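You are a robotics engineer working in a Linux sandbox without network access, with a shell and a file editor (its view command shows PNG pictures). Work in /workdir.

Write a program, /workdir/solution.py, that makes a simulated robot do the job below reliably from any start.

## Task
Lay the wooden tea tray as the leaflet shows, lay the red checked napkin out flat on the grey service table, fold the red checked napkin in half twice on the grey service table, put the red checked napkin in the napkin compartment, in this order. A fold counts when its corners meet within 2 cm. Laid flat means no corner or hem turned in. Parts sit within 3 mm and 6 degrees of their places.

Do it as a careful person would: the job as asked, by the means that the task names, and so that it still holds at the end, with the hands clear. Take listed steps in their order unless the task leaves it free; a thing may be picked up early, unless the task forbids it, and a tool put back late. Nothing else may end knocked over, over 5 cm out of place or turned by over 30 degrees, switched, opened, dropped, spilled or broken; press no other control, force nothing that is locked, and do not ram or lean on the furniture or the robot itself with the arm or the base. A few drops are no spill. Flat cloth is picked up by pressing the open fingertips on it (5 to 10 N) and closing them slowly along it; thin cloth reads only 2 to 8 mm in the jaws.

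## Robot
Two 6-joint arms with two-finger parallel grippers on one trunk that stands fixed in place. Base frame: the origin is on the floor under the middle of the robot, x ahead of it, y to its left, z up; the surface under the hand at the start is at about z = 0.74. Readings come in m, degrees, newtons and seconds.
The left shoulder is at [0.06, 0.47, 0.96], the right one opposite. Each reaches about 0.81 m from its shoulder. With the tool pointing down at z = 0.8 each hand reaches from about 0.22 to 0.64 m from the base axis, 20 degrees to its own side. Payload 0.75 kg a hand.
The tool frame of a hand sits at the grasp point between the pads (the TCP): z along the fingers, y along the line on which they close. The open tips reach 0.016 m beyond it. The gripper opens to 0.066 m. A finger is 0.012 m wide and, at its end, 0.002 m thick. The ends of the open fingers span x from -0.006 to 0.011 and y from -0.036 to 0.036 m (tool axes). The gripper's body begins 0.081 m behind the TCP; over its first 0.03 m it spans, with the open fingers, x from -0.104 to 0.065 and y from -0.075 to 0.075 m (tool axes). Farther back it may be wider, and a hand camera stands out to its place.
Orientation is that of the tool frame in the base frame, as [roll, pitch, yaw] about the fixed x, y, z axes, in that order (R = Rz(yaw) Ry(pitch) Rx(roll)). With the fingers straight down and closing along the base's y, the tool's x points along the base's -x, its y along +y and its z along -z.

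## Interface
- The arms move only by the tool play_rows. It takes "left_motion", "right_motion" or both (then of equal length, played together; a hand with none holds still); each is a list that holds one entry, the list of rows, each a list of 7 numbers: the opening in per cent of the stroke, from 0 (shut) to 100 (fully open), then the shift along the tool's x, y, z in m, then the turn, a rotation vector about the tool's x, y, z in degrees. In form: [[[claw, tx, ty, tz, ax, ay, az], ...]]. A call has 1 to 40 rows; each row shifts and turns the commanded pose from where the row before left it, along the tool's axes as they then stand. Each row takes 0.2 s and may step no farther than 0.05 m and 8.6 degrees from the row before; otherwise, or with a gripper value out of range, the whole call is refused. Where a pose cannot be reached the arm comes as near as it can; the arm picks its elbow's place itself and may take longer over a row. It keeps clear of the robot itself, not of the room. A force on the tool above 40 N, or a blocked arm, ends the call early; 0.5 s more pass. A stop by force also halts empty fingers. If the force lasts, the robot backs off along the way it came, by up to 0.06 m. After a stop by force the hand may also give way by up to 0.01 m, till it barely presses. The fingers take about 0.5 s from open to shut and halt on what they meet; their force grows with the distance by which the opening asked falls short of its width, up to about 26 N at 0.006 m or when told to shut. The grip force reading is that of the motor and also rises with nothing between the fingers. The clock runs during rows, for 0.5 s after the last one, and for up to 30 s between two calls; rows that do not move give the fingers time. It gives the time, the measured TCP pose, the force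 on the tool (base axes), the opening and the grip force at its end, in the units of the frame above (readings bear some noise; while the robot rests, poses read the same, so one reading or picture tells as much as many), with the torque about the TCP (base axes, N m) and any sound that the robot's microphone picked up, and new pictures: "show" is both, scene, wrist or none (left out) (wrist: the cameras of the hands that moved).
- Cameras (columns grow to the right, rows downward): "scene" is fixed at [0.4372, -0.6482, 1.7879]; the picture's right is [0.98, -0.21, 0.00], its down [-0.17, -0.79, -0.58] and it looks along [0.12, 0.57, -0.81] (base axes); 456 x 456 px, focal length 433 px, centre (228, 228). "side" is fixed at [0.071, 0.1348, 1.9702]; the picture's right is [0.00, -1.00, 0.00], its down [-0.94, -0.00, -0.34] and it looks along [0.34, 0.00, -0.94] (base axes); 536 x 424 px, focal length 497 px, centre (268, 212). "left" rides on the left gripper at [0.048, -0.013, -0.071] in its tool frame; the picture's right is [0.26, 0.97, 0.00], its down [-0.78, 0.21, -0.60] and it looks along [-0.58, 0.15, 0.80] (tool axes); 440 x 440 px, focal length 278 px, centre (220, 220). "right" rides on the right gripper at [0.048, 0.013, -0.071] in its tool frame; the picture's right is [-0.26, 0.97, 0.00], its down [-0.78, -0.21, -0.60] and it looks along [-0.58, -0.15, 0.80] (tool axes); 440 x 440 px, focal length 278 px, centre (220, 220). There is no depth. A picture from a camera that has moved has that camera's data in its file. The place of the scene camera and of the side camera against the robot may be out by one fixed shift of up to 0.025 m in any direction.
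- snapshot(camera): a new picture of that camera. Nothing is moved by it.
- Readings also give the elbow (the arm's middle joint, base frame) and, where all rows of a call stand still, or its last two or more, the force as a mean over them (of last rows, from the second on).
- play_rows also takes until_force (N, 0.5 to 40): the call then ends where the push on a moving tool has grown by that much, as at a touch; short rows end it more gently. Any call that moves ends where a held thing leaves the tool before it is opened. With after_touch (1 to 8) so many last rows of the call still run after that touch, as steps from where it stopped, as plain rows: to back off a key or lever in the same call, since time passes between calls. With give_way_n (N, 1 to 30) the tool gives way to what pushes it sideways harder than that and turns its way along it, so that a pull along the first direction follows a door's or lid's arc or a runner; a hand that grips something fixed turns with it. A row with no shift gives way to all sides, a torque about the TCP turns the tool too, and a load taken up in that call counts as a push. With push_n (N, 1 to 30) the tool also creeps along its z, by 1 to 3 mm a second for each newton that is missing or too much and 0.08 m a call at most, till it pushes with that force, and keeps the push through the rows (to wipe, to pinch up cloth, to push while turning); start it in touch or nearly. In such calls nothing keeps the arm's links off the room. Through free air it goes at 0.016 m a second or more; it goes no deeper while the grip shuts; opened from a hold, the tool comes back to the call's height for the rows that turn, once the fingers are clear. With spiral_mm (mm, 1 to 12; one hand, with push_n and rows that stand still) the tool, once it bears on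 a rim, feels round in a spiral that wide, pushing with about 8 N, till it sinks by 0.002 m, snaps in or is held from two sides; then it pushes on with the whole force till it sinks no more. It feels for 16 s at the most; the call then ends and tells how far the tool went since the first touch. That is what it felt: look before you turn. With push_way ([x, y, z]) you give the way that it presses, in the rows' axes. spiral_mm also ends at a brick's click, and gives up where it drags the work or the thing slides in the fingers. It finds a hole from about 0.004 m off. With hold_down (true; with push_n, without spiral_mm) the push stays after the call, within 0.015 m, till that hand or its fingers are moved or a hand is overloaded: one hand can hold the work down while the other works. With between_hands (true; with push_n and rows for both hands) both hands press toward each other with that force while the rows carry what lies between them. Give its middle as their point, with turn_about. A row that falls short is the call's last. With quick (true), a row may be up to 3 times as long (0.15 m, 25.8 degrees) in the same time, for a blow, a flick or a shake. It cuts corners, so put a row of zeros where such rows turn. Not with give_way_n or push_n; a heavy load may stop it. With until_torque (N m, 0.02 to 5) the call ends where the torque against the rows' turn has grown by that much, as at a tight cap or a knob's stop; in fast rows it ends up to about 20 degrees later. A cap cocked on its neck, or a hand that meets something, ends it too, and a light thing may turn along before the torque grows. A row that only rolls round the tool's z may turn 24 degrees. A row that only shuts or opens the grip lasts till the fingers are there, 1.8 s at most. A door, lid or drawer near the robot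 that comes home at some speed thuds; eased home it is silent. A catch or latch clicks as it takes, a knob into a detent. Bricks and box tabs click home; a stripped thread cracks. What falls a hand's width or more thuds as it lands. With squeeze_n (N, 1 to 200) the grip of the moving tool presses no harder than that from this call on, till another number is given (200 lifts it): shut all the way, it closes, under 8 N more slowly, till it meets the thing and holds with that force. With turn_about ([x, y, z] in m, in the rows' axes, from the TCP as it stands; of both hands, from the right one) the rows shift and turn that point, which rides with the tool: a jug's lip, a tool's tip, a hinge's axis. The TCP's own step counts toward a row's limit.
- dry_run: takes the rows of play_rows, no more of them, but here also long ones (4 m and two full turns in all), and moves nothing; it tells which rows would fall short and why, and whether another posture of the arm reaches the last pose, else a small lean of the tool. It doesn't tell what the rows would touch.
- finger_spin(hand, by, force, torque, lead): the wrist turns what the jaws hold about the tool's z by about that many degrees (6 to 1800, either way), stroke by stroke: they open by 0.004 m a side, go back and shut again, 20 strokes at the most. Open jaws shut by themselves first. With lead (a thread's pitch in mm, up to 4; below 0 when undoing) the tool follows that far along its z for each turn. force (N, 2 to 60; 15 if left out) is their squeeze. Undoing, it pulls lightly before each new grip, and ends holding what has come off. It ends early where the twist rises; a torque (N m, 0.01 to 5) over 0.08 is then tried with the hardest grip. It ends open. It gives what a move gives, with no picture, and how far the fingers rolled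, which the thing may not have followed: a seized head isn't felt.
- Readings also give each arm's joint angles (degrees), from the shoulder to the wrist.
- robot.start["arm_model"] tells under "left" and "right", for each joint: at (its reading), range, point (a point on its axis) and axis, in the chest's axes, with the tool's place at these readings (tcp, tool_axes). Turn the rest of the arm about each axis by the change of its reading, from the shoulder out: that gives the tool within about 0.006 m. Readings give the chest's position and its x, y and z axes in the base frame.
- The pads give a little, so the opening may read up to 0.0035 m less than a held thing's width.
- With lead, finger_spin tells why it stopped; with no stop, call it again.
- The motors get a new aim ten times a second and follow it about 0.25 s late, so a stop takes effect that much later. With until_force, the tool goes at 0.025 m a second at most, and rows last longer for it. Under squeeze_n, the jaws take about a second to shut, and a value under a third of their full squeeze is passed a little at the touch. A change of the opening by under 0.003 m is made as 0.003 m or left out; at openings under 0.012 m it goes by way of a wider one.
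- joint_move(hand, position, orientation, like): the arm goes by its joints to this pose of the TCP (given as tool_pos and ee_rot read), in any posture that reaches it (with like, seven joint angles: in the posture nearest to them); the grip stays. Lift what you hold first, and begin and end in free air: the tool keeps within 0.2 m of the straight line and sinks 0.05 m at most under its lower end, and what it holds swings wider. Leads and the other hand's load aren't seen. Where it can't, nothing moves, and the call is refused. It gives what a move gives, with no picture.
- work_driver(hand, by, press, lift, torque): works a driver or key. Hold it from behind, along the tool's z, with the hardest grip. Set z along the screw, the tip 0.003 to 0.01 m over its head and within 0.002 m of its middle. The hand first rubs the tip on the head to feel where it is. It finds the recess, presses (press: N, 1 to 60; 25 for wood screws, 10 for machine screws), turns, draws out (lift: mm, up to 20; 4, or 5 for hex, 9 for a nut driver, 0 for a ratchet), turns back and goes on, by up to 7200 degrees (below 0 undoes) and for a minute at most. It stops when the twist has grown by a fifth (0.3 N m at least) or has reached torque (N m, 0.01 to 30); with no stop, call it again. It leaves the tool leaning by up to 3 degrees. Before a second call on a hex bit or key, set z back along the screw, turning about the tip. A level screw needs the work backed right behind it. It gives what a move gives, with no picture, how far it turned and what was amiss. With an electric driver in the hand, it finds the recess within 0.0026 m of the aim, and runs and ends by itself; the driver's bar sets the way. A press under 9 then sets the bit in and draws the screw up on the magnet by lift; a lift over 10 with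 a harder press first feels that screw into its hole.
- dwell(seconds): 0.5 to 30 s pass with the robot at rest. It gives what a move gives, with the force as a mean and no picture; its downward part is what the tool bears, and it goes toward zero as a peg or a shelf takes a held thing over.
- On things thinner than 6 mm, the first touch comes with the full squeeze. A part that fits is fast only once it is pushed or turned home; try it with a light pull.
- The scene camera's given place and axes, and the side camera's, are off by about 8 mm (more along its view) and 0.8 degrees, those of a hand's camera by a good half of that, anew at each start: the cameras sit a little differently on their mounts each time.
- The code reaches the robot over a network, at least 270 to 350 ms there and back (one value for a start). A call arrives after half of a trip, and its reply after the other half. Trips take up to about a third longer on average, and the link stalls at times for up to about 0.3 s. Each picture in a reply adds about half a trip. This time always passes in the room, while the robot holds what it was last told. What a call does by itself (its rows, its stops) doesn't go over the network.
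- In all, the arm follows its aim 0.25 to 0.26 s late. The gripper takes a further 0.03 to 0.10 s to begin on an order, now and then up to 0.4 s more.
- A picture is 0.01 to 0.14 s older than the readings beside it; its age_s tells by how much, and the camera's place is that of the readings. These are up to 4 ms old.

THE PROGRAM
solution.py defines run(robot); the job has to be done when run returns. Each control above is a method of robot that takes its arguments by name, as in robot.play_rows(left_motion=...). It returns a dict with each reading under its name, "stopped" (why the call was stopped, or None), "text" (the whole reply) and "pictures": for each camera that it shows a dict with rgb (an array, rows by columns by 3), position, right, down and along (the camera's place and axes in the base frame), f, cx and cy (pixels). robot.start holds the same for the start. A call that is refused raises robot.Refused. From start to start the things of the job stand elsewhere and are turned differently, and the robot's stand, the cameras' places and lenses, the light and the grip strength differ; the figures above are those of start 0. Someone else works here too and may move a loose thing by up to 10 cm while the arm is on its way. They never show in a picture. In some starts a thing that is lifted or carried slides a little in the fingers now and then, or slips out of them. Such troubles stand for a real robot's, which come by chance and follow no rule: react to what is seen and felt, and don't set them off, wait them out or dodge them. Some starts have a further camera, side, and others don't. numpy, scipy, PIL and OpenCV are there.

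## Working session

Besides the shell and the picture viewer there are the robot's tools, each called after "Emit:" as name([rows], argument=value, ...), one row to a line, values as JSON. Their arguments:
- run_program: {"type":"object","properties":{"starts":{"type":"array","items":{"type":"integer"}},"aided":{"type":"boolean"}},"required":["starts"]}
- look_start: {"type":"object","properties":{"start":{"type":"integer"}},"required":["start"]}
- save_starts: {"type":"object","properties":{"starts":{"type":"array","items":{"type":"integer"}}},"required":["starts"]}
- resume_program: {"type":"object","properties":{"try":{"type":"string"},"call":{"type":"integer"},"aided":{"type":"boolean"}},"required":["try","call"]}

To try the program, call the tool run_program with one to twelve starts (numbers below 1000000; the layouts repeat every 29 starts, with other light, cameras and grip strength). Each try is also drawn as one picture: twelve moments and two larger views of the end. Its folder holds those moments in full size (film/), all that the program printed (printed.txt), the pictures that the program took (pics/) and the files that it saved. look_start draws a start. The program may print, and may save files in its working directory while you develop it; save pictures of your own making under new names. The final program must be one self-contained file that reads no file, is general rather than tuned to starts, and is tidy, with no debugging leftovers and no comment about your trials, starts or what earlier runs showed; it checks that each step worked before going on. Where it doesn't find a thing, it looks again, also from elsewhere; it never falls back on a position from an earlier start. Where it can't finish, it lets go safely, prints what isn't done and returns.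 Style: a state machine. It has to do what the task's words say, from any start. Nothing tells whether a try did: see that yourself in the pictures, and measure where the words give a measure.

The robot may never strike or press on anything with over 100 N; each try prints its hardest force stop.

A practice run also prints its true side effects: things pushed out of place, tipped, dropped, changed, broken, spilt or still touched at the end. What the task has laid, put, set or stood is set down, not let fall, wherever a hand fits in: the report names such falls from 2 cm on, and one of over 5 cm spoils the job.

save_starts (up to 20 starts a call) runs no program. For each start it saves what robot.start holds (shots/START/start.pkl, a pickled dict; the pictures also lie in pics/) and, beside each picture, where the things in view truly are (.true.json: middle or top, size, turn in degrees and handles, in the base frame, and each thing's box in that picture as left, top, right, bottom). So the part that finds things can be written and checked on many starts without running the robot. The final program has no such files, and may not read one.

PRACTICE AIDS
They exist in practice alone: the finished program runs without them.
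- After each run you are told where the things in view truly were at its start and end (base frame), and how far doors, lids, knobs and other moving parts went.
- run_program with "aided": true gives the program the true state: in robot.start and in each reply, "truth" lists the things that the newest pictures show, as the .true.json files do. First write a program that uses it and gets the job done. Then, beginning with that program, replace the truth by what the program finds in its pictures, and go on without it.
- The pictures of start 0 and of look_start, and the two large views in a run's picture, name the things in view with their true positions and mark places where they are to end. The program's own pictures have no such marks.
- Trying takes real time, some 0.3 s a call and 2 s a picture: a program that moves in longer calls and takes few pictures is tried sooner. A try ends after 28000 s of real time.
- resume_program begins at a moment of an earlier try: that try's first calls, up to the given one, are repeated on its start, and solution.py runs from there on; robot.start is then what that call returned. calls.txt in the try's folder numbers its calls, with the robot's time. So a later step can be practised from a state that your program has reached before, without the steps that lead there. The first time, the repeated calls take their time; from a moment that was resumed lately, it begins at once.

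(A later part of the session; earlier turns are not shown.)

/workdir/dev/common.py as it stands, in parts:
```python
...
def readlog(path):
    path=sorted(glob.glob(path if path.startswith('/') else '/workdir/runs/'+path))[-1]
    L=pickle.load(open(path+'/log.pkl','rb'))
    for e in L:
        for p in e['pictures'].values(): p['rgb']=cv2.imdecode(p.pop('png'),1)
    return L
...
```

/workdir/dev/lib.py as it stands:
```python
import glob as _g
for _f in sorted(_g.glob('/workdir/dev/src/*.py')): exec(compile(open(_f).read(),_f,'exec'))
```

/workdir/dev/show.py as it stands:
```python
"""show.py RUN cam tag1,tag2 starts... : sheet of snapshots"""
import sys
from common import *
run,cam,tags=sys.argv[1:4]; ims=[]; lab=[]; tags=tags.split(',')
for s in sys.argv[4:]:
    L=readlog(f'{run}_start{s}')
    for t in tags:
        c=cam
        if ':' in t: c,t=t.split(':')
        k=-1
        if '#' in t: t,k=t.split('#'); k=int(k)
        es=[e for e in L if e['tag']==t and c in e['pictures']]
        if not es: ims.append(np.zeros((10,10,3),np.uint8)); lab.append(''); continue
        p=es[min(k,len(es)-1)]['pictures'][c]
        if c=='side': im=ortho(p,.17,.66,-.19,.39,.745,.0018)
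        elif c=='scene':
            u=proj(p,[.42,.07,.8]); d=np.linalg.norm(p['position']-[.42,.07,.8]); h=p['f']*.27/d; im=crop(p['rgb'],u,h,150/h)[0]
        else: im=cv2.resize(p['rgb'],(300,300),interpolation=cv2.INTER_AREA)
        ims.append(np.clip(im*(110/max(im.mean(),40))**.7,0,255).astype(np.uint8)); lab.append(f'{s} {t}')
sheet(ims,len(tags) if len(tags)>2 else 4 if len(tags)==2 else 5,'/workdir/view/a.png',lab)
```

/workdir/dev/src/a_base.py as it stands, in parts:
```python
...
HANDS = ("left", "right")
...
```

```bash
cd /workdir/runs; for r in 016; do for d in ${r}_*; do echo "== $d"; cut -c1-170 $d/out.txt | tail -n 14; done; done | head -120; ls 016_start15; cat 016_start15/*.py 2>/dev/null | tail -30
```

```text
== 016_start60
   gripped [ 3. -1.  0.] yaw 0 tilt 0 fresh
   lifted w0.0558 [ 2.4 -1.6 -0.6] yaw -1 tilt 1 fresh
   carried w0.0558 [ 0.6 -1.9 -1. ] yaw -0 tilt 1 fresh
   set [0.6 0.4 7.5] [-0.1  0.1  5.1] [ 0.4 -0.5 -0.5] F [-0.9 -0.7  7.8] 
   set [ 1.1 -2.3  0. ] yaw -1 tilt 0 fresh
   AFTER [ 1.1 -2.3  0. ] yaw -1 tilt 0 fresh
start [[0.22, 0.146], [0.278, -0.171], [0.597, -0.12], [0.539, 0.198]] top 0.742 open 1.0 d [322, 323, 323, 323, 461, 452]
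R F1 low sep 289 w 22 19 | 314,132 -9,128 -12,127 311,121 | max (11, 3)
F1 done [[0.287, 0.373], [0.29, 0.051], [0.291, 0.047], [0.298, 0.37]] top 0.755 open 0.52 d [322, 4, 323, 11, 326, 319]
R F1 done -8,164 -5,-158 -4,-161 4,162 | max 326 top 0.755
  two [-11.6  -2.7   0.7   7.   10.8] E 4 2 w 12.3 12.3 z [2. 1.] in 50
  two [-11.9  -3.1  -3.5   0.    6.5  10.5] E -3 -2 w 8.7 8.7 z [1. 0.] in 47
  two [-12.9  -2.4   3.2   9.   13.1] E -7 -6 w 16.1 8.7 z [1. 0.] in 46
done
== 016_start61
    ~~~^^^
  File "/workdir/dev/xt.py", line 53, in tea
    move(s,'right',p,goal,p is POT,W,.013 if p is INFUSER else 0)
    ~~~~^^^^^^^^^^^^^^^^^^^^^^^^^^^^^^^^^^^^^^^^^^^^^^^^^^^^^^^^^
  File "/workdir/dev/xt.py", line 17, in move
    src=tpose(s,p); T('far'); transit(s,h,viewpoint(arm,src([0,0,p.height]),.21,0,0),opening=FULL_OPENING,rest=1,show=True)
                              ~~~~~~~^^^^^^^^^^^^^^^^^^^^^^^^^^^^^^^^^^^^^^^^^^^^^^^^^^^^^^^^^^^^^^^^^^^^^^^^^^^^^^^^^^^^^^
  File "/workdir/dev/xt.py", line 10, in transit
    a=s.rig[h].pose; up=lambda Q:Q.raised(max(.885-Q.p[2],0)); return s.rig.go(h,up(a),up(P),P,**kw)
                                                                                       ~~^^^
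  File "/workdir/dev/xt.py", line 10, in <lambda>
    a=s.rig[h].pose; up=lambda Q:Q.raised(max(.885-Q.p[2],0)); return s.rig.go(h,up(a),up(P),P,**kw)
                                 ^^^^^^^^
AttributeError: 'NoneType' object has no attribute 'raised'
== 016_start62
  File "solution.py", line 7, in main
    fold1b(s,max(.42,s.tray.p[0]-.208+.175),.205 if s.tray.p[0]<.46 else .235)
    ~~~~~~^^^^^^^^^^^^^^^^^^^^^^^^^^^^^^^^^^^^^^^^^^^^^^^^^^^^^^^^^^^^^^^^^^^^
  File "/workdir/dev/xq.py", line 96, in fold1b
    s.r.tag='pinch'; E=edges(s,span,.045); span=span.through(E['left'][0]-li*span.outward('left'),E['right'][0]-.012*span.outward('right'))
                       ~~~~~^^^^^^^^^^^^^
  File "/workdir/dev/xq.py", line 26, in edges
    E=look_at_edges(s.rig,span,w); return E
  File "/workdir/dev/src/g_folding.py", line 105, in look_at_edges
    reach, strip = Cloth(pictures, end, 0.1).edge(end, outward, 0.018)
                   ~~~~~~~~~~~~~~~~~~~~~~~~~~~~~~^^^^^^^^^^^^^^^^^^^^^
  File "/workdir/dev/src/f_napkin.py", line 89, in edge
    raise Trouble("an edge of the napkin is hidden")
lib.Trouble: an edge of the napkin is hidden
== 016_start63
  M lean 8 len 131 clear 49 reach True False
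  held [0.0004, 0.003]
C drag c3 [0.258 0.093] -15,0,0 20,-178,153 21,-178,149 | max 237 top 0.919 hand [  41. -175.  149.] w 4 30
  clear [64, 50, 48, 48, 48] reach [True, True, True, True, True] ye 0.073 
C low c3 [0.258 0.093] -15,1,0 -1,-33,47 0,-32,44 | max 60 top 0.816 hand [ 21. -30.  43.] w 4 30
C open c3 [0.258 0.093] -15,1,0 6,-8,6 2,-2,2 | max 24 top 0.793 hand [ 21. -30.  43.] w 296 300
F2 done [[0.243, 0.094], [0.279, 0.13], [0.264, 0.094], [0.258, 0.093]] top 0.78 open 0.24 d [52, 40, 6, 15, 21, 44]
C F2 done c3 [0.258 0.093] -15,1,0 21,37,10 6,1,0 | max 52 top 0.78 hand [  92. -230.  235.] w 654 661
  down r z2.0 r3.1 w45.6 f2 F15 | 
  press r z2.1 r2.9 w44.8 f0 F3 | 
  shut r z3.2 r2.9 w0.8 f2 F4 | 
  lifted r z22.5 r-0.0 w0.4 f0 F-2 | 
no pinch3
done
== 016_start69
   gripped [-1.  0. -1.] yaw 1 tilt 0 fresh
   lifted w0.0558 [-1.5  0.4 -0.5] yaw 1 tilt 1 fresh
   carried w0.0550 [ 0.8 -0.2 -0.3] yaw -4 tilt 0 fresh
   set [ 0.1 -0.7  8. ] [0.7 0.3 7.1] [0.9 0.6 7. ] [1.  0.7 6.9] [0.8 0.6 6.8] [1.9 3.4 4.9] F [ 0.2  0.2 18.8] 
   set [1.7 2.9 0. ] yaw -6 tilt 0 fresh
   AFTER [1.7 2.9 0. ] yaw -7 tilt 0 fresh
start [[0.322, 0.29], [0.212, -0.014], [0.514, -0.13], [0.624, 0.174]] top 0.741 open 1.0 d [323, 324, 323, 324, 462, 453]
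R F1 low sep 285 w 24 24 | 320,136 -4,141 -7,141 317,128 | max (9, 3)
F1 done [[0.282, 0.381], [0.276, 0.057], [0.276, 0.054], [0.29, 0.377]] top 0.754 open 0.53 d [324, 3, 323, 9, 327, 320]
R F1 done -1,166 -7,-158 -7,-162 7,162 | max 327 top 0.754
  two [-16.1  -0.3   0.7   1.6   6.6] E 3 -2 w 10.8 10.8 z [4. 1.] in 60
  two [-17.3  -1.6   2.    2.6   9.2] E 5 -7 w 10.5 10.5 z [5. 9.] in 63
  two [-16.9   2.6   5.9  10.7  14.9] E 3 3 w 12.0 3.6 z [ 9. 13.] in 53
done
== 016_start70
   gripped [-1.  1. -1.] yaw 0 tilt 0 fresh
   lifted w0.0548 [-0.8  1.8 -1.3] yaw -0 tilt 0 fresh
   carried w0.0548 [ 1.9  2.8 -1.5] yaw 0 tilt 0 fresh
   set [0.7 1.8 6.2] [0.2 1.5 6. ] [-1.4 -0.2  3.5] [0.7 0.2 5.8] [0.4 0.4 5.4] [-0.6 -0.1  1.5] F [ 0.4 -0.4  9.6] 
   set [0.6 3.4 0. ] yaw 0 tilt 1 fresh
   AFTER [1.6 3.4 0. ] yaw 0 tilt 0 fresh
start [[0.233, 0.255], [0.226, -0.068], [0.548, -0.082], [0.556, 0.241]] top 0.742 open 1.0 d [323, 322, 323, 323, 461, 452]
R F1 low sep 284 w 24 24 | 318,139 -6,142 -9,142 314,129 | max (11, 3)
F1 done [[0.282, 0.381], [0.278, 0.057], [0.279, 0.054], [0.293, 0.377]] top 0.755 open 0.53 d [324, 3, 323, 12, 327, 320]
R F1 done -4,166 -8,-158 -7,-162 7,162 | max 327 top 0.755
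  two [-12.8  -1.4   4.4   4.8   8.3] E 3 -2 w 2.7 2.7 z [10. 14.] in 58
  two [-12.   -2.5   2.4   7.4  12. ] E -5 -2 w 3.8 3.8 z [1. 0.] in 51
  two [-12.8  -1.7  -2.4   3.7   8.5] E 6 3 w 3.2 3.2 z [1. 0.] in 47
done
== 016_start72
    try: fn(r)
         ~~^^^
  File "solution.py", line 6, in main
    tea(s)
    ~~~^^^
  File "/workdir/dev/xt.py", line 53, in tea
    move(s,'right',p,goal,p is POT,W,.013 if p is INFUSER else 0)
    ~~~~^^^^^^^^^^^^^^^^^^^^^^^^^^^^^^^^^^^^^^^^^^^^^^^^^^^^^^^^^
  File "/workdir/dev/xt.py", line 18, in move
    src=tpose(s,p); take,put=plan_grip(h,p,src,goal,W,keep)
                             ~~~~~~~~~^^^^^^^^^^^^^^^^^^^^^
  File "/workdir/dev/src/i_handling.py", line 64, in plan_grip
    raise Trouble(f"the {hand} hand can't take the {part.name} there")
lib.Trouble: the right hand can't take the teapot there
== 016_start76
   gripped [0. 0. 0.] yaw 0 tilt 0 fresh
   lifted w0.0555 [ 0.9 -1.5 -1.1] yaw 0 tilt 1 fresh
   carried w0.0555 [ 0.5 -0.8  0.6] yaw -0 tilt 1 fresh
   set [0.5 1.3 7.6] [-0.4  0.4  3.9] [-0.6  0.1  4.4] [ 0.4 -0.3  5.1] [0.4 0.2 5.6] [ 0.1  0.2 -0.8] F [0.3 0.9 1.5] 
   set [ 1.1 -0.5  0. ] yaw 0 tilt 0 fresh
   AFTER [ 1.1 -0.5  0. ] yaw 0 tilt 0 fresh
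start [[0.315, 0.284], [0.19, -0.007], [0.465, -0.132], [0.604, 0.142]] top 0.771 open 1.0 d [318, 307, 309, 322, 443, 441]
R F1 low sep 288 w 20 20 | 317,138 -7,140 -9,142 314,128 | max (10, 3)
F1 done [[0.28, 0.377], [0.279, 0.054], [0.278, 0.052], [0.29, 0.375]] top 0.754 open 0.53 d [323, 2, 323, 10, 325, 321]
R F1 done -4,164 -5,-160 -6,-162 6,162 | max 325 top 0.754
  two [-10.5  -5.1  -4.3  -0.5   2.1  10.7] E 2 1 w 3.7 3.7 z [4. 1.] in 51
  two [-12.2 -12.3 -12.2  -9.5  -9.5  -4.1] E -1 -1 w 10.3 10.3 z [15. 12.] in 46
  two [-12.9 -13.6 -13.7 -12.4 -11.5  -5.8] E -8 -0 w 3.0 3.0 z [ 6. 12.] in 38
donels: cannot access '016_start15': No such file or directory
```

```bash
cd /workdir/runs; cat 014_start50/out.txt | cut -c1-200; cd ../dev; python3 - <<'E'
from common import *
L=readlog('014_start50')
print([ (e['tag'],list(e['pictures'])) for e in L if e['pictures']])
E
```

```text
left inset, far inset, pin 15 10 15
start [[0.279, 0.287], [0.294, -0.035], [0.617, -0.027], [0.602, 0.296]] top 0.742 open 1.0 d [322, 323, 323, 323, 461, 452]
R F1 hang sep 282 w 18 22 | 309,-5,152 -12,15,138 -15,6,140 301,-4,147 | max (9, 10)
R F1 base sep 283 w 18 22 | 315,142 -9,139 -16,131 308,135 | max (11, 10)
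R F1 tension sep 288 w 18 22 | 318,143 -6,141 -13,129 310,135 | max (11, 14)
F1 done [[0.272, 0.214], [0.285, -0.109], [0.297, -0.116], [0.28, 0.207]] top 0.757 open 0.53 d [323, 14, 323, 11, 331, 316]
R F1 done -16,168 -4,-154 9,-162 -8,162 | max 331 top 0.757
F2 axis 2.2 lean 8 strip 9
R F2 hang sep 133 w 20 16 | -16,20,142 1,-20,141 2,-20,144 -7,20,141 | max 44
R F2 base sep 136 w 20 16 | -14,145 7,133 12,143 -3,144 | max 26
R F2 mid sep 133 w 20 16 | -18,145 0,132 3,137 -6,142 | max 22
R F2 roll sep 134 w 20 16 | -12,150 1,140 3,144 0,148 | max 16
R F2 out sep 131 w 22 16 | -14,147 -2,138 0,143 -1,146 | max 15
R F2 in sep 133 w 24 16 | -12,-128 2,-146 2,-144 11,-140 | max 26
R F2 tension sep 140 w 20 16 | 0,147 10,133 10,140 11,143 | max 17
F2 done [[0.305, 0.117], [0.317, 0.104], [0.318, 0.111], [0.317, 0.115]] top 0.761 open 0.26 d [18, 7, 4, 12, 14, 11]
R F2 done -13,4 -1,-9 1,-2 -1,2 | max 18 top 0.761
  down r z-0.2 r3.1 w45.2 f1 F6 | 
  press r z-0.2 r3.1 w45.2 f1 F6 | 
  shut r z1.4 r3.6 w6.0 f15 F5 | 
  lifted r z25.2 r-0.0 w2.4 f33 F-2 | 
R C done -14,4 3,-5 1,-2 -1,2 | max 18 top 0.766
done
[('start', ['scene', 'right', 'left', 'side']), ('start', ['right', 'left']), ('pinch', ['right', 'left']), ('F1 hang', ['scene']), ('F1 base', ['scene']), ('F1 tension', ['scene']), ('F1 done', ['right', 'left']), ('F1 done', ['scene']), ('pinch2', ['right', 'left']), ('F2 hang', ['scene']), ('F2 base', ['scene']), ('F2 mid', ['scene']), ('F2 roll', ['scene']), ('F2 out', ['scene']), ('F2 in', ['scene']), ('F2 tension', ['scene']), ('F2 done', ['right', 'left']), ('F2 done', ['scene']), ('sweep', ['right']), ('sweep', ['right']), ('sweep', ['right']), ('sweep', ['right']), ('C done', ['right']), ('C done', ['scene'])]
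```

```bash
cd /workdir/dev; python3 show.py 014 scene "F1 done,F2 hang,F2 out,F2 done,C done" 15 38 50 54 46; head -3 ../runs/014_start{15,38,44,46,54,9,25,17}/out.txt | grep inset; grep -h "F2 hang" ../runs/014_*/out.txt
```

```text
left inset, far inset, pin 8 20 30
left inset, far inset, pin 15 10 30
left inset, far inset, pin 15 20 15
left inset, far inset, pin 15 4 22
left inset, far inset, pin 15 20 30
left inset, far inset, pin 8 10 15
left inset, far inset, pin 8 20 22
left inset, far inset, pin 15 4 15
R F2 hang sep 126 w 19 35 | -13,8,152 -2,-7,147 2,-6,153 -9,6,151 | max 20
R F2 hang sep 119 w 22 17 | -16,5,146 -26,-16,134 46,-46,171 45,28,171 | max 92
R F2 hang sep 117 w 24 18 | 31,43,152 0,-24,139 -26,-18,129 30,7,135 | max 86
R F2 hang sep 126 w 16 38 | -7,17,151 -5,-40,135 8,-8,153 7,20,151 | max 63
R F2 hang sep 119 w 16 30 | -9,18,151 5,-23,149 7,-23,155 1,18,148 | max 44
R F2 hang sep 117 w 18 26 | -20,28,140 -20,-13,137 -13,-15,148 -6,25,142 | max 45
R F2 hang sep 133 w 20 16 | -16,20,142 1,-20,141 2,-20,144 -7,20,141 | max 44
R F2 hang sep 122 w 18 39 | -16,-2,142 -9,-8,141 -2,-8,149 -7,-6,147 | max 17
R F2 hang sep 132 w 24 28 | -3,42,137 -11,-27,126 4,-22,150 8,35,133 | max 71
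```

View /workdir/view/a.png

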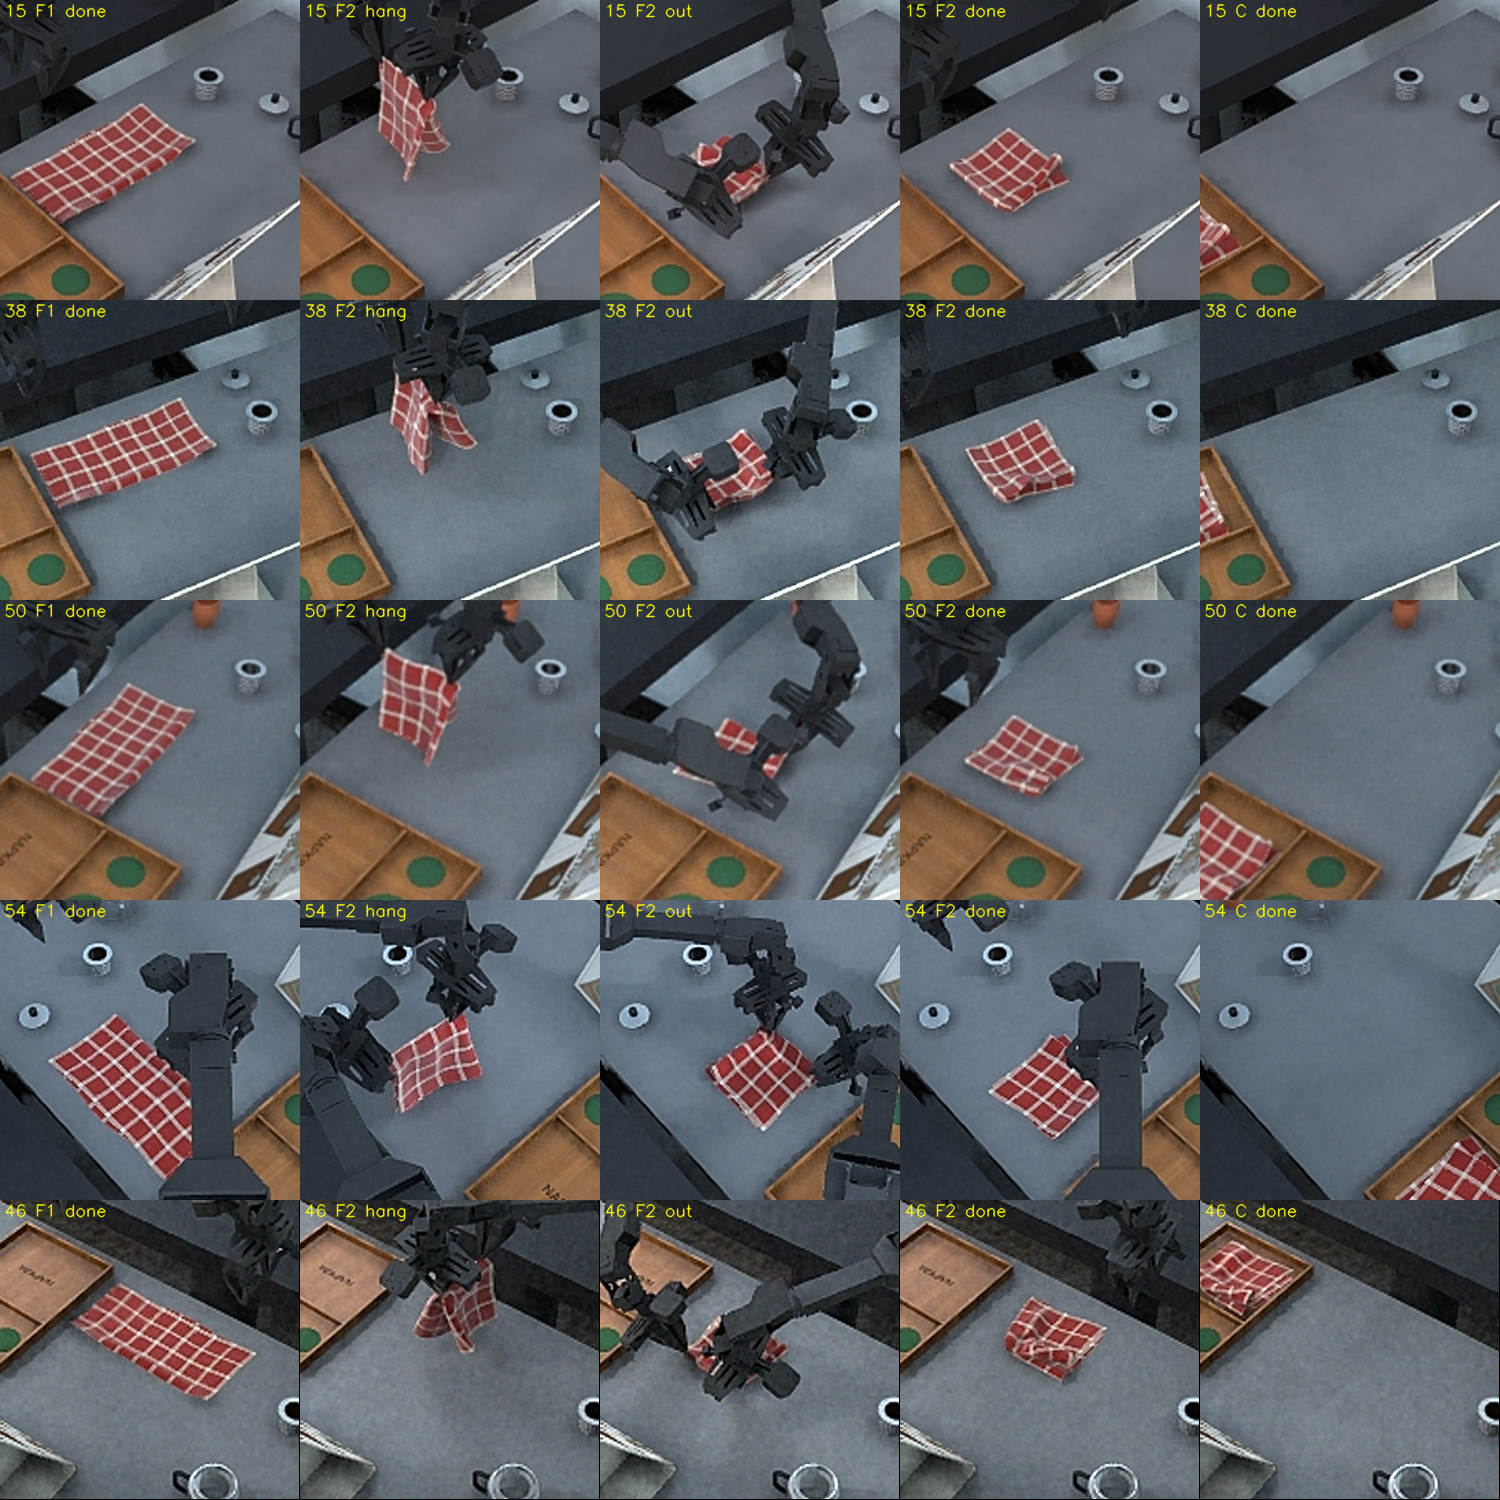

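```bash
cd /workdir/dev; cat f2search.py; cat src/i_handling.py | head -62; cat src/c_fingers.py | head -20; python3 - <<'E'
from common import *
from lib import *
for s in (15,50,54):
  L=readlog(f'014_start{s}'); seen=set()
  for e in L:
    if e['call']=='play_rows' and e['tag'] in('pinch2','F2 hang','F2 base','F2 out') : 
        d=e
        print(s,e['tag'],*[f"{h[0]} {np.round(e[h+'_tool_pos'],3)} {np.round(e[h+'_ee_rot'])} w{e[h+'_grip_width']}" for h in HANDS]) if s==50 or 'push_n' in e['kw'] and e['left_grip_width']<.01 else 0
  print('real',sum(e['real'] for e in L),'robot',L[-1]['time'])
E
```

```text
from xq import *
def plat(h,P):
    c,r=hand_balls(P,0.0); d=np.hypot(np.maximum(c[:,0]-PLATFORM_FRONT,0),np.maximum(c[:,2]-PLATFORM_TOP,0)); return (d-r).min()
def options(h,pt,f,flipcam,leans,rolls):
    out=[]
    for l in leans:
        R=facing(f+180,-l) if flipcam else facing(f,l)
        for r in rolls:
            P=standing_on(pt,R).turned(turn(r*heading(f)),pt)
            if within_reach(h,P) and joints_of(h,P)[2]>32 and plat(h,P)>.012 and floor_gap(h,P)>.012: out.append((l,r,P))
    return out
def best(A,B):
    c=sorted(((a[0]**2+b[0]**2+.3*(a[1]**2+b[1]**2),i,j) for i,a in enumerate(A) for j,b in enumerate(B)))
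    for _,i,j in c[:3000]:
        k=clearance(A[i][2],B[j][2])
        if k>.012: return 'L%d,%d R%d,%d'%(*A[i][:2],*B[j][:2])
    return 'none(%d,%d)'%(len(A),len(B))
LE=range(-20,41,5); RO=range(-50,51,5)
for flipcam in (0,1):
  for X0,YR,b in ((.29,-.02,90),(.29,-.05,90),(.31,-.02,90),(.33,-.02,96),(.33,.0,100)):
    n=heading(b); e=heading(b-90); C=np.array([X0,YR,.74]); print('cam in' if flipcam else 'cam out',X0,YR,b)
    M=C+.15*e; K=C+.011*e
    print('  M alone',[o[0] for o in options('left',M+.02*n,b-90,0,LE,[0])],[o[0] for o in options('left',M+.05*n,b-90,0,LE,[0])],'corner alone',[o[0] for o in options('right',K+.055*n,b-90,flipcam,LE,[0])])
    print('  corner pinch',best(options('left',M+.05*n+.005*UP,b-90,0,LE,RO),options('right',K+.05*n,b-90,flipcam,LE,[0])))
    for y,z in((-.085,.15),(0,.13),(.1,.01),(.14,.01),(.18,.01)):
        d=(y-YR)*n+z*UP; print('  at',y,z,best(options('left',M+d,b-90,0,LE,RO),options('right',K+d,b-90,flipcam,LE,RO)),end=';')
    print()


# ---------------------------------------------------------------- planning grips and ways

HAND_BALLS = np.array([[0, y, -0.095, 0.024] for y in (-0.052, -0.026, 0, 0.026, 0.052)]
                      + [[-0.045, 0, -0.105, 0.025], [-0.078, 0, -0.1, 0.03], [0.048, 0, -0.078, 0.022],
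                         [0, 0, -0.135, 0.035], [0, 0, -0.17, 0.03], [0, 0, -0.2, 0.035]])
FINGER_BALLS = np.array([[0.003, 0.003, 0.008, 0.008], [0, 0.008, -0.012, 0.014], [-0.002, 0.013, -0.04, 0.022]])
PLATFORM_FRONT, PLATFORM_TOP = 0.178, 0.83
CARRY_HEIGHT = 0.025


def hand_balls(pose, opening):
    """Centres and radii of balls that cover a hand."""
    finger = FINGER_BALLS + [0, opening / 2, 0, 0]
    balls = np.concatenate([HAND_BALLS, finger, finger * [1, -1, 1, 1]])
    return pose(balls[:, :3]), balls[:, 3]


def part_balls(part, pose):
    """Centres and radii of balls that reach as low and as wide as a part."""
    along, radii = np.array(part.bulk).T
    return pose(np.stack([along, 0 * along, radii], 1)), radii


@dataclass
class Room:
    """What the hands have to keep clear of: the tray, and the parts that stand about."""
    tray: Pose
    parts: dict

    def without(self, *parts):
        return Room(self.tray, {part: pose for part, pose in self.parts.items() if part not in parts})

    def rise(self, centres, radii, margin=0.012, extra=0.0):
        """How far balls have to be lifted to clear these, the robot's platform and the leaflet behind the tray."""
        local, reach = self.tray.inverse()(centres), radii + margin
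        tops = [(centres[:, 0] - radii < PLATFORM_FRONT + margin / 2) * PLATFORM_TOP,
                (np.max(np.abs(local[:, :2]) - TRAY_HALF, 1) < reach) * (TABLE_Z + TRAY_HEIGHT),
                (centres[:, 1] < 0.12) * (TABLE_Z + 2.3 * (local[:, 0] + 0.65 * radii - TRAY_HALF[0] - 0.005))]
        for part, pose in self.parts.items():
            for centre, radius in zip(*part_balls(part, pose)):
                tops.append((np.linalg.norm((centres - centre)[:, :2], axis=1) < reach + radius) * (pose.p[2] + part.height))
        tops = np.max(tops, 0)
        return float(np.max((tops + reach + extra - centres[:, 2]) * (tops > TABLE_Z), initial=0.0))


def awkwardness(hand, pose, opening, room):
    """A cost for having the hand at a pose; infinite where it can't be there."""
    if not within_reach(hand, pose):
        return np.inf
    joints, (centres, radii) = joints_of(hand, pose), hand_balls(pose, opening)
    outward = np.max(np.abs(centres[:, 1]) + radii) - max(0.6, abs(pose.p[1]) + 0.03)
    return (abs(joints[5]) / 90 + abs(joints[3]) / 30 + max(45 - joints[2], 0) / 10 + 100 * max(outward, 0)
            + 400 * room.rise(centres, radii, 0.008))


def best_viewpoint(arm, room, target, distance, roll=0):
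    """A tool pose, near the given roll, from which the hand's camera looks down steeply on a point."""
    def cost(option):
        pose = aimed_at(arm, target, distance, *option)
        slant = np.degrees(np.arccos(unit((pose @ arm.mount).p - target)[2]))


# ---------------------------------------------------------------- the hand as its camera sees it

FULL_OPENING = 0.066
TIP = np.array([0.003, 0.0, 0.015])     # middle between the finger ends, in the tool frame


def finger_outline(opening):
    """The straight silhouette edges near both finger ends, in the tool frame."""
    parts = []
    for side in (1, -1):
        def at(x, y, z):
            return x, side * (opening / 2 + y), z
        parts += [segment(at(0.0085, 0.0025, 0.014), at(0.0146, 0.0155, -0.016), (1, 0, 0), 1, count=20),
                  segment(at(-0.00185, 0.0001, 0.014), at(-0.01615, 0.004, -0.026), (0, -side, 0), 1, count=24),
                  segment(at(0.007, 0.0, 0.0151), at(-0.001, 0.0, 0.01495), (0, -side, 0), 1, count=8)]
    return sum(parts[1:], parts[0])


real 1159.0810024738312 robot 183.5
50 pinch2 l [0.435 0.052 0.816] [-178.   -9. -179.] w0.055 r [0.285 0.041 0.813] [-177.   32. -174.] w0.055
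50 pinch2 l [0.43  0.053 0.771] [-177.   -9. -179.] w0.055 r [0.286 0.041 0.771] [-177.   32. -174.] w0.055
50 pinch2 l [0.429 0.054 0.76 ] [-178.   -9. -179.] w0.055 r [0.286 0.037 0.754] [-176.   32. -174.] w0.0548
50 pinch2 l [0.43  0.054 0.76 ] [-178.   -9. -179.] w0.055 r [0.287 0.038 0.754] [-177.   32. -174.] w0.055
50 pinch2 l [0.43  0.053 0.76 ] [-178.   -9. -179.] w0.055 r [0.287 0.04  0.754] [-177.   33. -174.] w0.0552
50 pinch2 l [0.429 0.05  0.76 ] [-178.   -9. -179.] w0.002 r [0.288 0.042 0.754] [-178.   33. -175.] w0.0032
50 pinch2 l [0.426 0.055 0.781] [-179.  -10.  180.] w0.002 r [0.287 0.038 0.781] [-176.   31. -176.] w0.0016
50 pinch2 l [0.427 0.053 0.927] [-172.   -9.  178.] w0.002 r [0.287 0.043 0.923] [-177.   32. -176.] w0.0016
50 F2 hang l [0.45  0.192 0.906] [-177.   -9.  179.] w0.002 r [0.315 0.176 0.906] [147.  29. 165.] w0.0016
50 F2 hang l [ 0.458 -0.025  0.771] [-153.   -7.  176.] w0.002 r [ 0.312 -0.035  0.769] [-178.   32. -177.] w0.0016
50 F2 base l [0.45  0.055 0.93 ] [-166.   -8.  176.] w0.002 r [0.307 0.044 0.924] [-176.   32. -176.] w0.0016
50 F2 base l [0.451 0.192 0.91 ] [-177.   -9.  178.] w0.002 r [0.312 0.176 0.902] [147.  29. 165.] w0.0016
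50 F2 base l [ 0.455 -0.023  0.771] [-153.   -7.  176.] w0.002 r [ 0.312 -0.036  0.773] [-178.   33. -177.] w0.0016
50 F2 out l [0.398 0.107 0.926] [179. -10. -91.] w0.002 r [ 0.399 -0.046  0.923] [-180.   33.  -87.] w0.0016
50 F2 out l [0.528 0.102 0.906] [-177.  -10.  -92.] w0.002 r [ 0.532 -0.045  0.911] [-180.   33.  -87.] w0.0016
50 F2 out l [0.314 0.103 0.771] [180. -10. -90.] w0.0024 r [ 0.312 -0.047  0.771] [-179.   33.  -87.] w0.0016
real 1185.8395705223083 robot 190.9
54 pinch2 l [0.414 0.04  0.754] [180.  -3. 180.] w0.0034 r [0.283 0.05  0.758] [178.  33. 178.] w0.0042
real 1230.0636050701141 robot 199.9
```

```bash
cd /workdir/dev; cat lib.py mock.py; sed -n 62,134p src/i_handling.py; grep -n "def aimed_at" -A28 src/e_tray.py; head -30 src/e_tray.py
```

```text
import glob as _g
for _f in sorted(_g.glob('/workdir/dev/src/*.py')): exec(compile(open(_f).read(),_f,'exec'))
"""Smoke test: perfect arms, start pictures only."""
import sys, runpy, os, copy
from common import *
from scipy.spatial.transform import Rotation as Rot
import lib as B
class Refused(Exception): pass
class Mock:
    Refused=Refused
    def __init__(s,k):
        k%=29; s.start=load(k); s.start["truth"]=list(truth(k).values()); s.s=dict(s.start); s.n=0
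        s.dir={h:np.zeros(6) for h in('left','right')}
    def reply(s,cams):
        r={k:v for k,v in s.s.items() if k!='arm_model'}; r['pictures']={c:s.start['pictures'][c] for c in cams}; r['text']='time'; s.n+=1
        assert s.n<3000
        return r
    def play_rows(s,left_motion=None,right_motion=None,show='none',**kw):
        import json; json.dumps([left_motion,right_motion,kw]); moved=[]
        if left_motion and right_motion: assert len(left_motion[0])==len(right_motion[0])
        for h,m in(('left',left_motion),('right',right_motion)):
            if not m: continue
            moved.append(h); assert 1<=len(m[0])<=40,len(m[0])
            p=np.array(s.s[h+'_tool_pos']); R=Rot.from_euler('xyz',s.s[h+'_ee_rot'],degrees=True)
            j=B.joints_of(h,B.Pose(p,R.as_matrix())); c=B.pose_of(h,j+B.joint_lag(j,s.dir[h]))
            for r in m[0]:
                assert 0<=r[0]<=100 and np.linalg.norm(r[1:4])<=0.05 and np.linalg.norm(r[4:])<=8.6,r
                c=c@B.Pose(np.array(r[1:4]),B.turn(r[4:])); cj=B.joints_of(h,c); k=cj
                for _ in range(3): lo,hi=cj-B.joint_lag(k,np.ones(6)),cj-B.joint_lag(k,-np.ones(6)); k=np.clip(j,lo,hi)
                j=k; s.dir[h]=1-2*(j-lo)/(hi-lo)
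            P=B.pose_of(h,j); p,R=P.p,Rot.from_matrix(P.R)
            s.s[h+'_tool_pos']=list(p); s.s[h+'_ee_rot']=list(R.as_euler('xyz',degrees=True)); s.s[h+'_grip_width']=max(r[0]*0.00066,0.002)
        s.s['time']+=0.2*len(m[0] if m else left_motion[0])+0.8
        return s.reply({'none':[],'wrist':moved,'both':moved+['scene'],'scene':['scene']}[show])
    def snapshot(s,camera): return s.reply([camera])
    def dwell(s,seconds): return s.reply([])
    def joint_move(s,hand,position,orientation,like=None):
        s.s[hand+'_tool_pos']=list(position); s.s[hand+'_ee_rot']=list(orientation); return s.reply([])
os.makedirs('/tmp/mock',exist_ok=True); os.chdir('/tmp/mock')
m=Mock(int(sys.argv[1]) if len(sys.argv)>1 else 0); runpy.run_path('/workdir/solution.py')['run'](m); print('calls',m.n,'time',m.s['time'])
        slant = np.degrees(np.arccos(unit((pose @ arm.mount).p - target)[2]))
        return (max(slant - 24, 0) / 5 + abs(option[0]) / 50 + abs(option[1] - roll) / 40
                + awkwardness(arm.hand, pose, FULL_OPENING, room))

    return aimed_at(arm, target, distance, *min(product(range(-20, 65, 5), range(-150, 151, 30)), key=cost))


def grip_pose(part, foot, forward, lean, side):
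    """The tool's pose on a part. The pot is held by its wall, with one finger reaching down through its mouth."""
    axes = facing(forward, lean)
    if not part.grip_aside:
        return Pose(foot + part.grip_height * UP - axes @ TIP, axes)
    axes = turn(side * WALL_GRIP_TILT * heading(forward)) @ axes
    mouth = foot + part.rings[0][1] * UP + side * part.grip_aside * heading(forward + 90)
    return Pose(mouth - axes @ (TIP - [0.001, 0, part.rings[0][1] - part.grip_height]), axes)


def plan_grip(hand, part, source, goal, room, keep_turn):
    """The tool's poses for taking a part at one pose and setting it down, upright, at another."""
    def costs(foot, lean, side, forwards, lift):
        poses = [grip_pose(part, foot, forward, lean, side) for forward in forwards]
        return poses, np.array([awkwardness(hand, pose, part.opening, room) if within_reach(hand, pose.raised(lift))
                                else np.inf for pose in poses])

    best, forwards = (np.inf, None, None), np.arange(-180, 180, 10)
    handle = bearing(source.R[:, 0])
    for lean, side in product(sorted(range(-20, 46, 5), key=abs), (1, -1) if part.grip_aside else (1,)):
        if abs(lean) / 6 > best[0]:
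            break
        takes, taking = costs(source.p, lean, side, forwards, 0.055)
        puts, putting = costs(goal.p, lean, side, forwards + keep_turn * (bearing(goal.R[:, 0]) - handle), 0.06)
        if part.grip_aside:
            taking += np.maximum(np.abs(wrap(forwards - handle, 180)) - 48, 0)
        last = np.arange(len(forwards)) if keep_turn else np.full(len(forwards), np.argmin(putting))
        total = abs(lean) / 6 + taking + putting[last]
        first = np.argmin(total)
        if total[first] < best[0]:
            best = total[first], takes[first], puts[last[first]]
    return best


def low_route(hand, part, held, start, end, room):
    """Poses that carry a part upright from start to end, round the other things and no higher than need be."""
    turning = wrap(bearing(end.R[:, 1]) - bearing(start.R[:, 1]))
    natural = joints_of(hand, end)[[0, 5]] - joints_of(hand, start)[[0, 5]]
    turning += 360 * np.round((natural[0] - natural[1] - turning) / 360)
    first, last, shares = (start @ held).p, (end @ held).p, np.linspace(0, 1, 25)
    across, best = unit(np.cross(UP, last - first)), (np.inf, None)
    for early, late in product((0, 0.06, -0.06, 0.12, -0.12, 0.2, -0.2), repeat=2):
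        bow = 3 * shares * (1 - shares) * (early * (1 - shares) + late * shares)
        feet = at_height(first, TABLE_Z) + shares[:, None] * level(last - first) + bow[:, None] * across
        poses = [start.turned(spin(share * turning), first).shifted(foot - first) for share, foot in zip(shares, feet)]
        rises = [max(CARRY_HEIGHT, room.rise(*hand_balls(pose, part.width)),
                     room.rise(*part_balls(part, pose @ held), extra=part.sag)) for pose in poses]
        gaps = np.linalg.norm(feet[:, None] - feet, axis=-1)
        rises = np.max(ndimage.maximum_filter1d(rises, 3) - 0.9 * gaps, 1)
        route = [pose.raised(rise) for pose, rise in zip(poses, rises)]
        cost = np.trace(gaps, 1) + 8 * rises.max() + 4 * rises.mean()
        if cost < best[0]:
            cost += 0.2 * sum(not within_reach(hand, pose) for pose in route)
            cost += 10 * max(np.abs(feet[1:-1, 1]).max() - 0.55, 0)
            best = min(best, (cost, route), key=lambda option: option[0])
    return thinned(best[1])


def thinned(route):
    """Leaves out the poses of a route that lie on the straight way between their neighbours."""
    kept = [route[0]]
    for pose, following in zip(route[1:], route[2:]):
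        aside = norm(np.cross(pose.p - kept[-1].p, unit(following.p - kept[-1].p)))
        if aside > 0.0015 or norm(turn_vector(following.R @ kept[-1].R.T)) > 20:
            kept.append(pose)
    return kept + route[-1:]
103:def aimed_at(arm, target, distance, lean, roll):
104-    """The tool pose that shows a point above the fingers in the hand's picture."""
105-    axes = hand_axes(arm.hand, target, lean, roll)
106-    pose = Pose(target - axes @ arm.mount(distance * unit(np.array([0.0, -0.27, 1.0]))), axes)
107-    return pose.raised(max(TABLE_Z + 0.135 - pose.p[2], 0.0))
108-
109-
110-def viewpoint(arm, target, distance, lean=0, roll=0):
111-    """The same, leaning as much more as the arm's reach demands; None if that doesn't help."""
112-    poses = (aimed_at(arm, target, distance, tried, roll) for tried in range(lean, 70, 3))
113-    return next((pose for pose in poses if within_reach(arm.hand, pose)), None)


# ---------------------------------------------------------------- the tray, and calibration on it

TRAY_HALF, TRAY_HEIGHT, TRAY_FLOOR, MAT_TOP = (0.176, 0.123), 0.026, 0.006, 0.008
LARGE_MAT, SMALL_MAT = np.array([0.103, -0.036, MAT_TOP]), np.array([0.103, 0.074, MAT_TOP])
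MAT_RADII = (0.046, 0.031)
COMPARTMENT, COMPARTMENT_HALF = np.array([-0.069, 0.0, TRAY_FLOOR]), (0.1, 0.116)


class Plan:
    """A grid on a level plane onto which pictures are laid flat; rows run along x, columns along y."""

    def __init__(self, low, high, cell, z=TABLE_Z):
        self.low, self.cell = at_height(low, z), cell
        counts = np.round((np.array(high[:2]) - low[:2]) / cell).astype(int)
        self.points = self.at(np.moveaxis(np.indices(counts), 0, -1))

    def at(self, cells):
        cells = np.asarray(cells, float)
        return self.low + self.cell * np.concatenate([cells, 0 * cells[..., :1]], -1)

    def cells(self, points):
        return (np.asarray(points) - self.low)[..., :2] / self.cell

    def laid(self, view, image):
        return sample(image, view.project(self.points)).astype(np.float32)


def tray_outline(pose, view):
```

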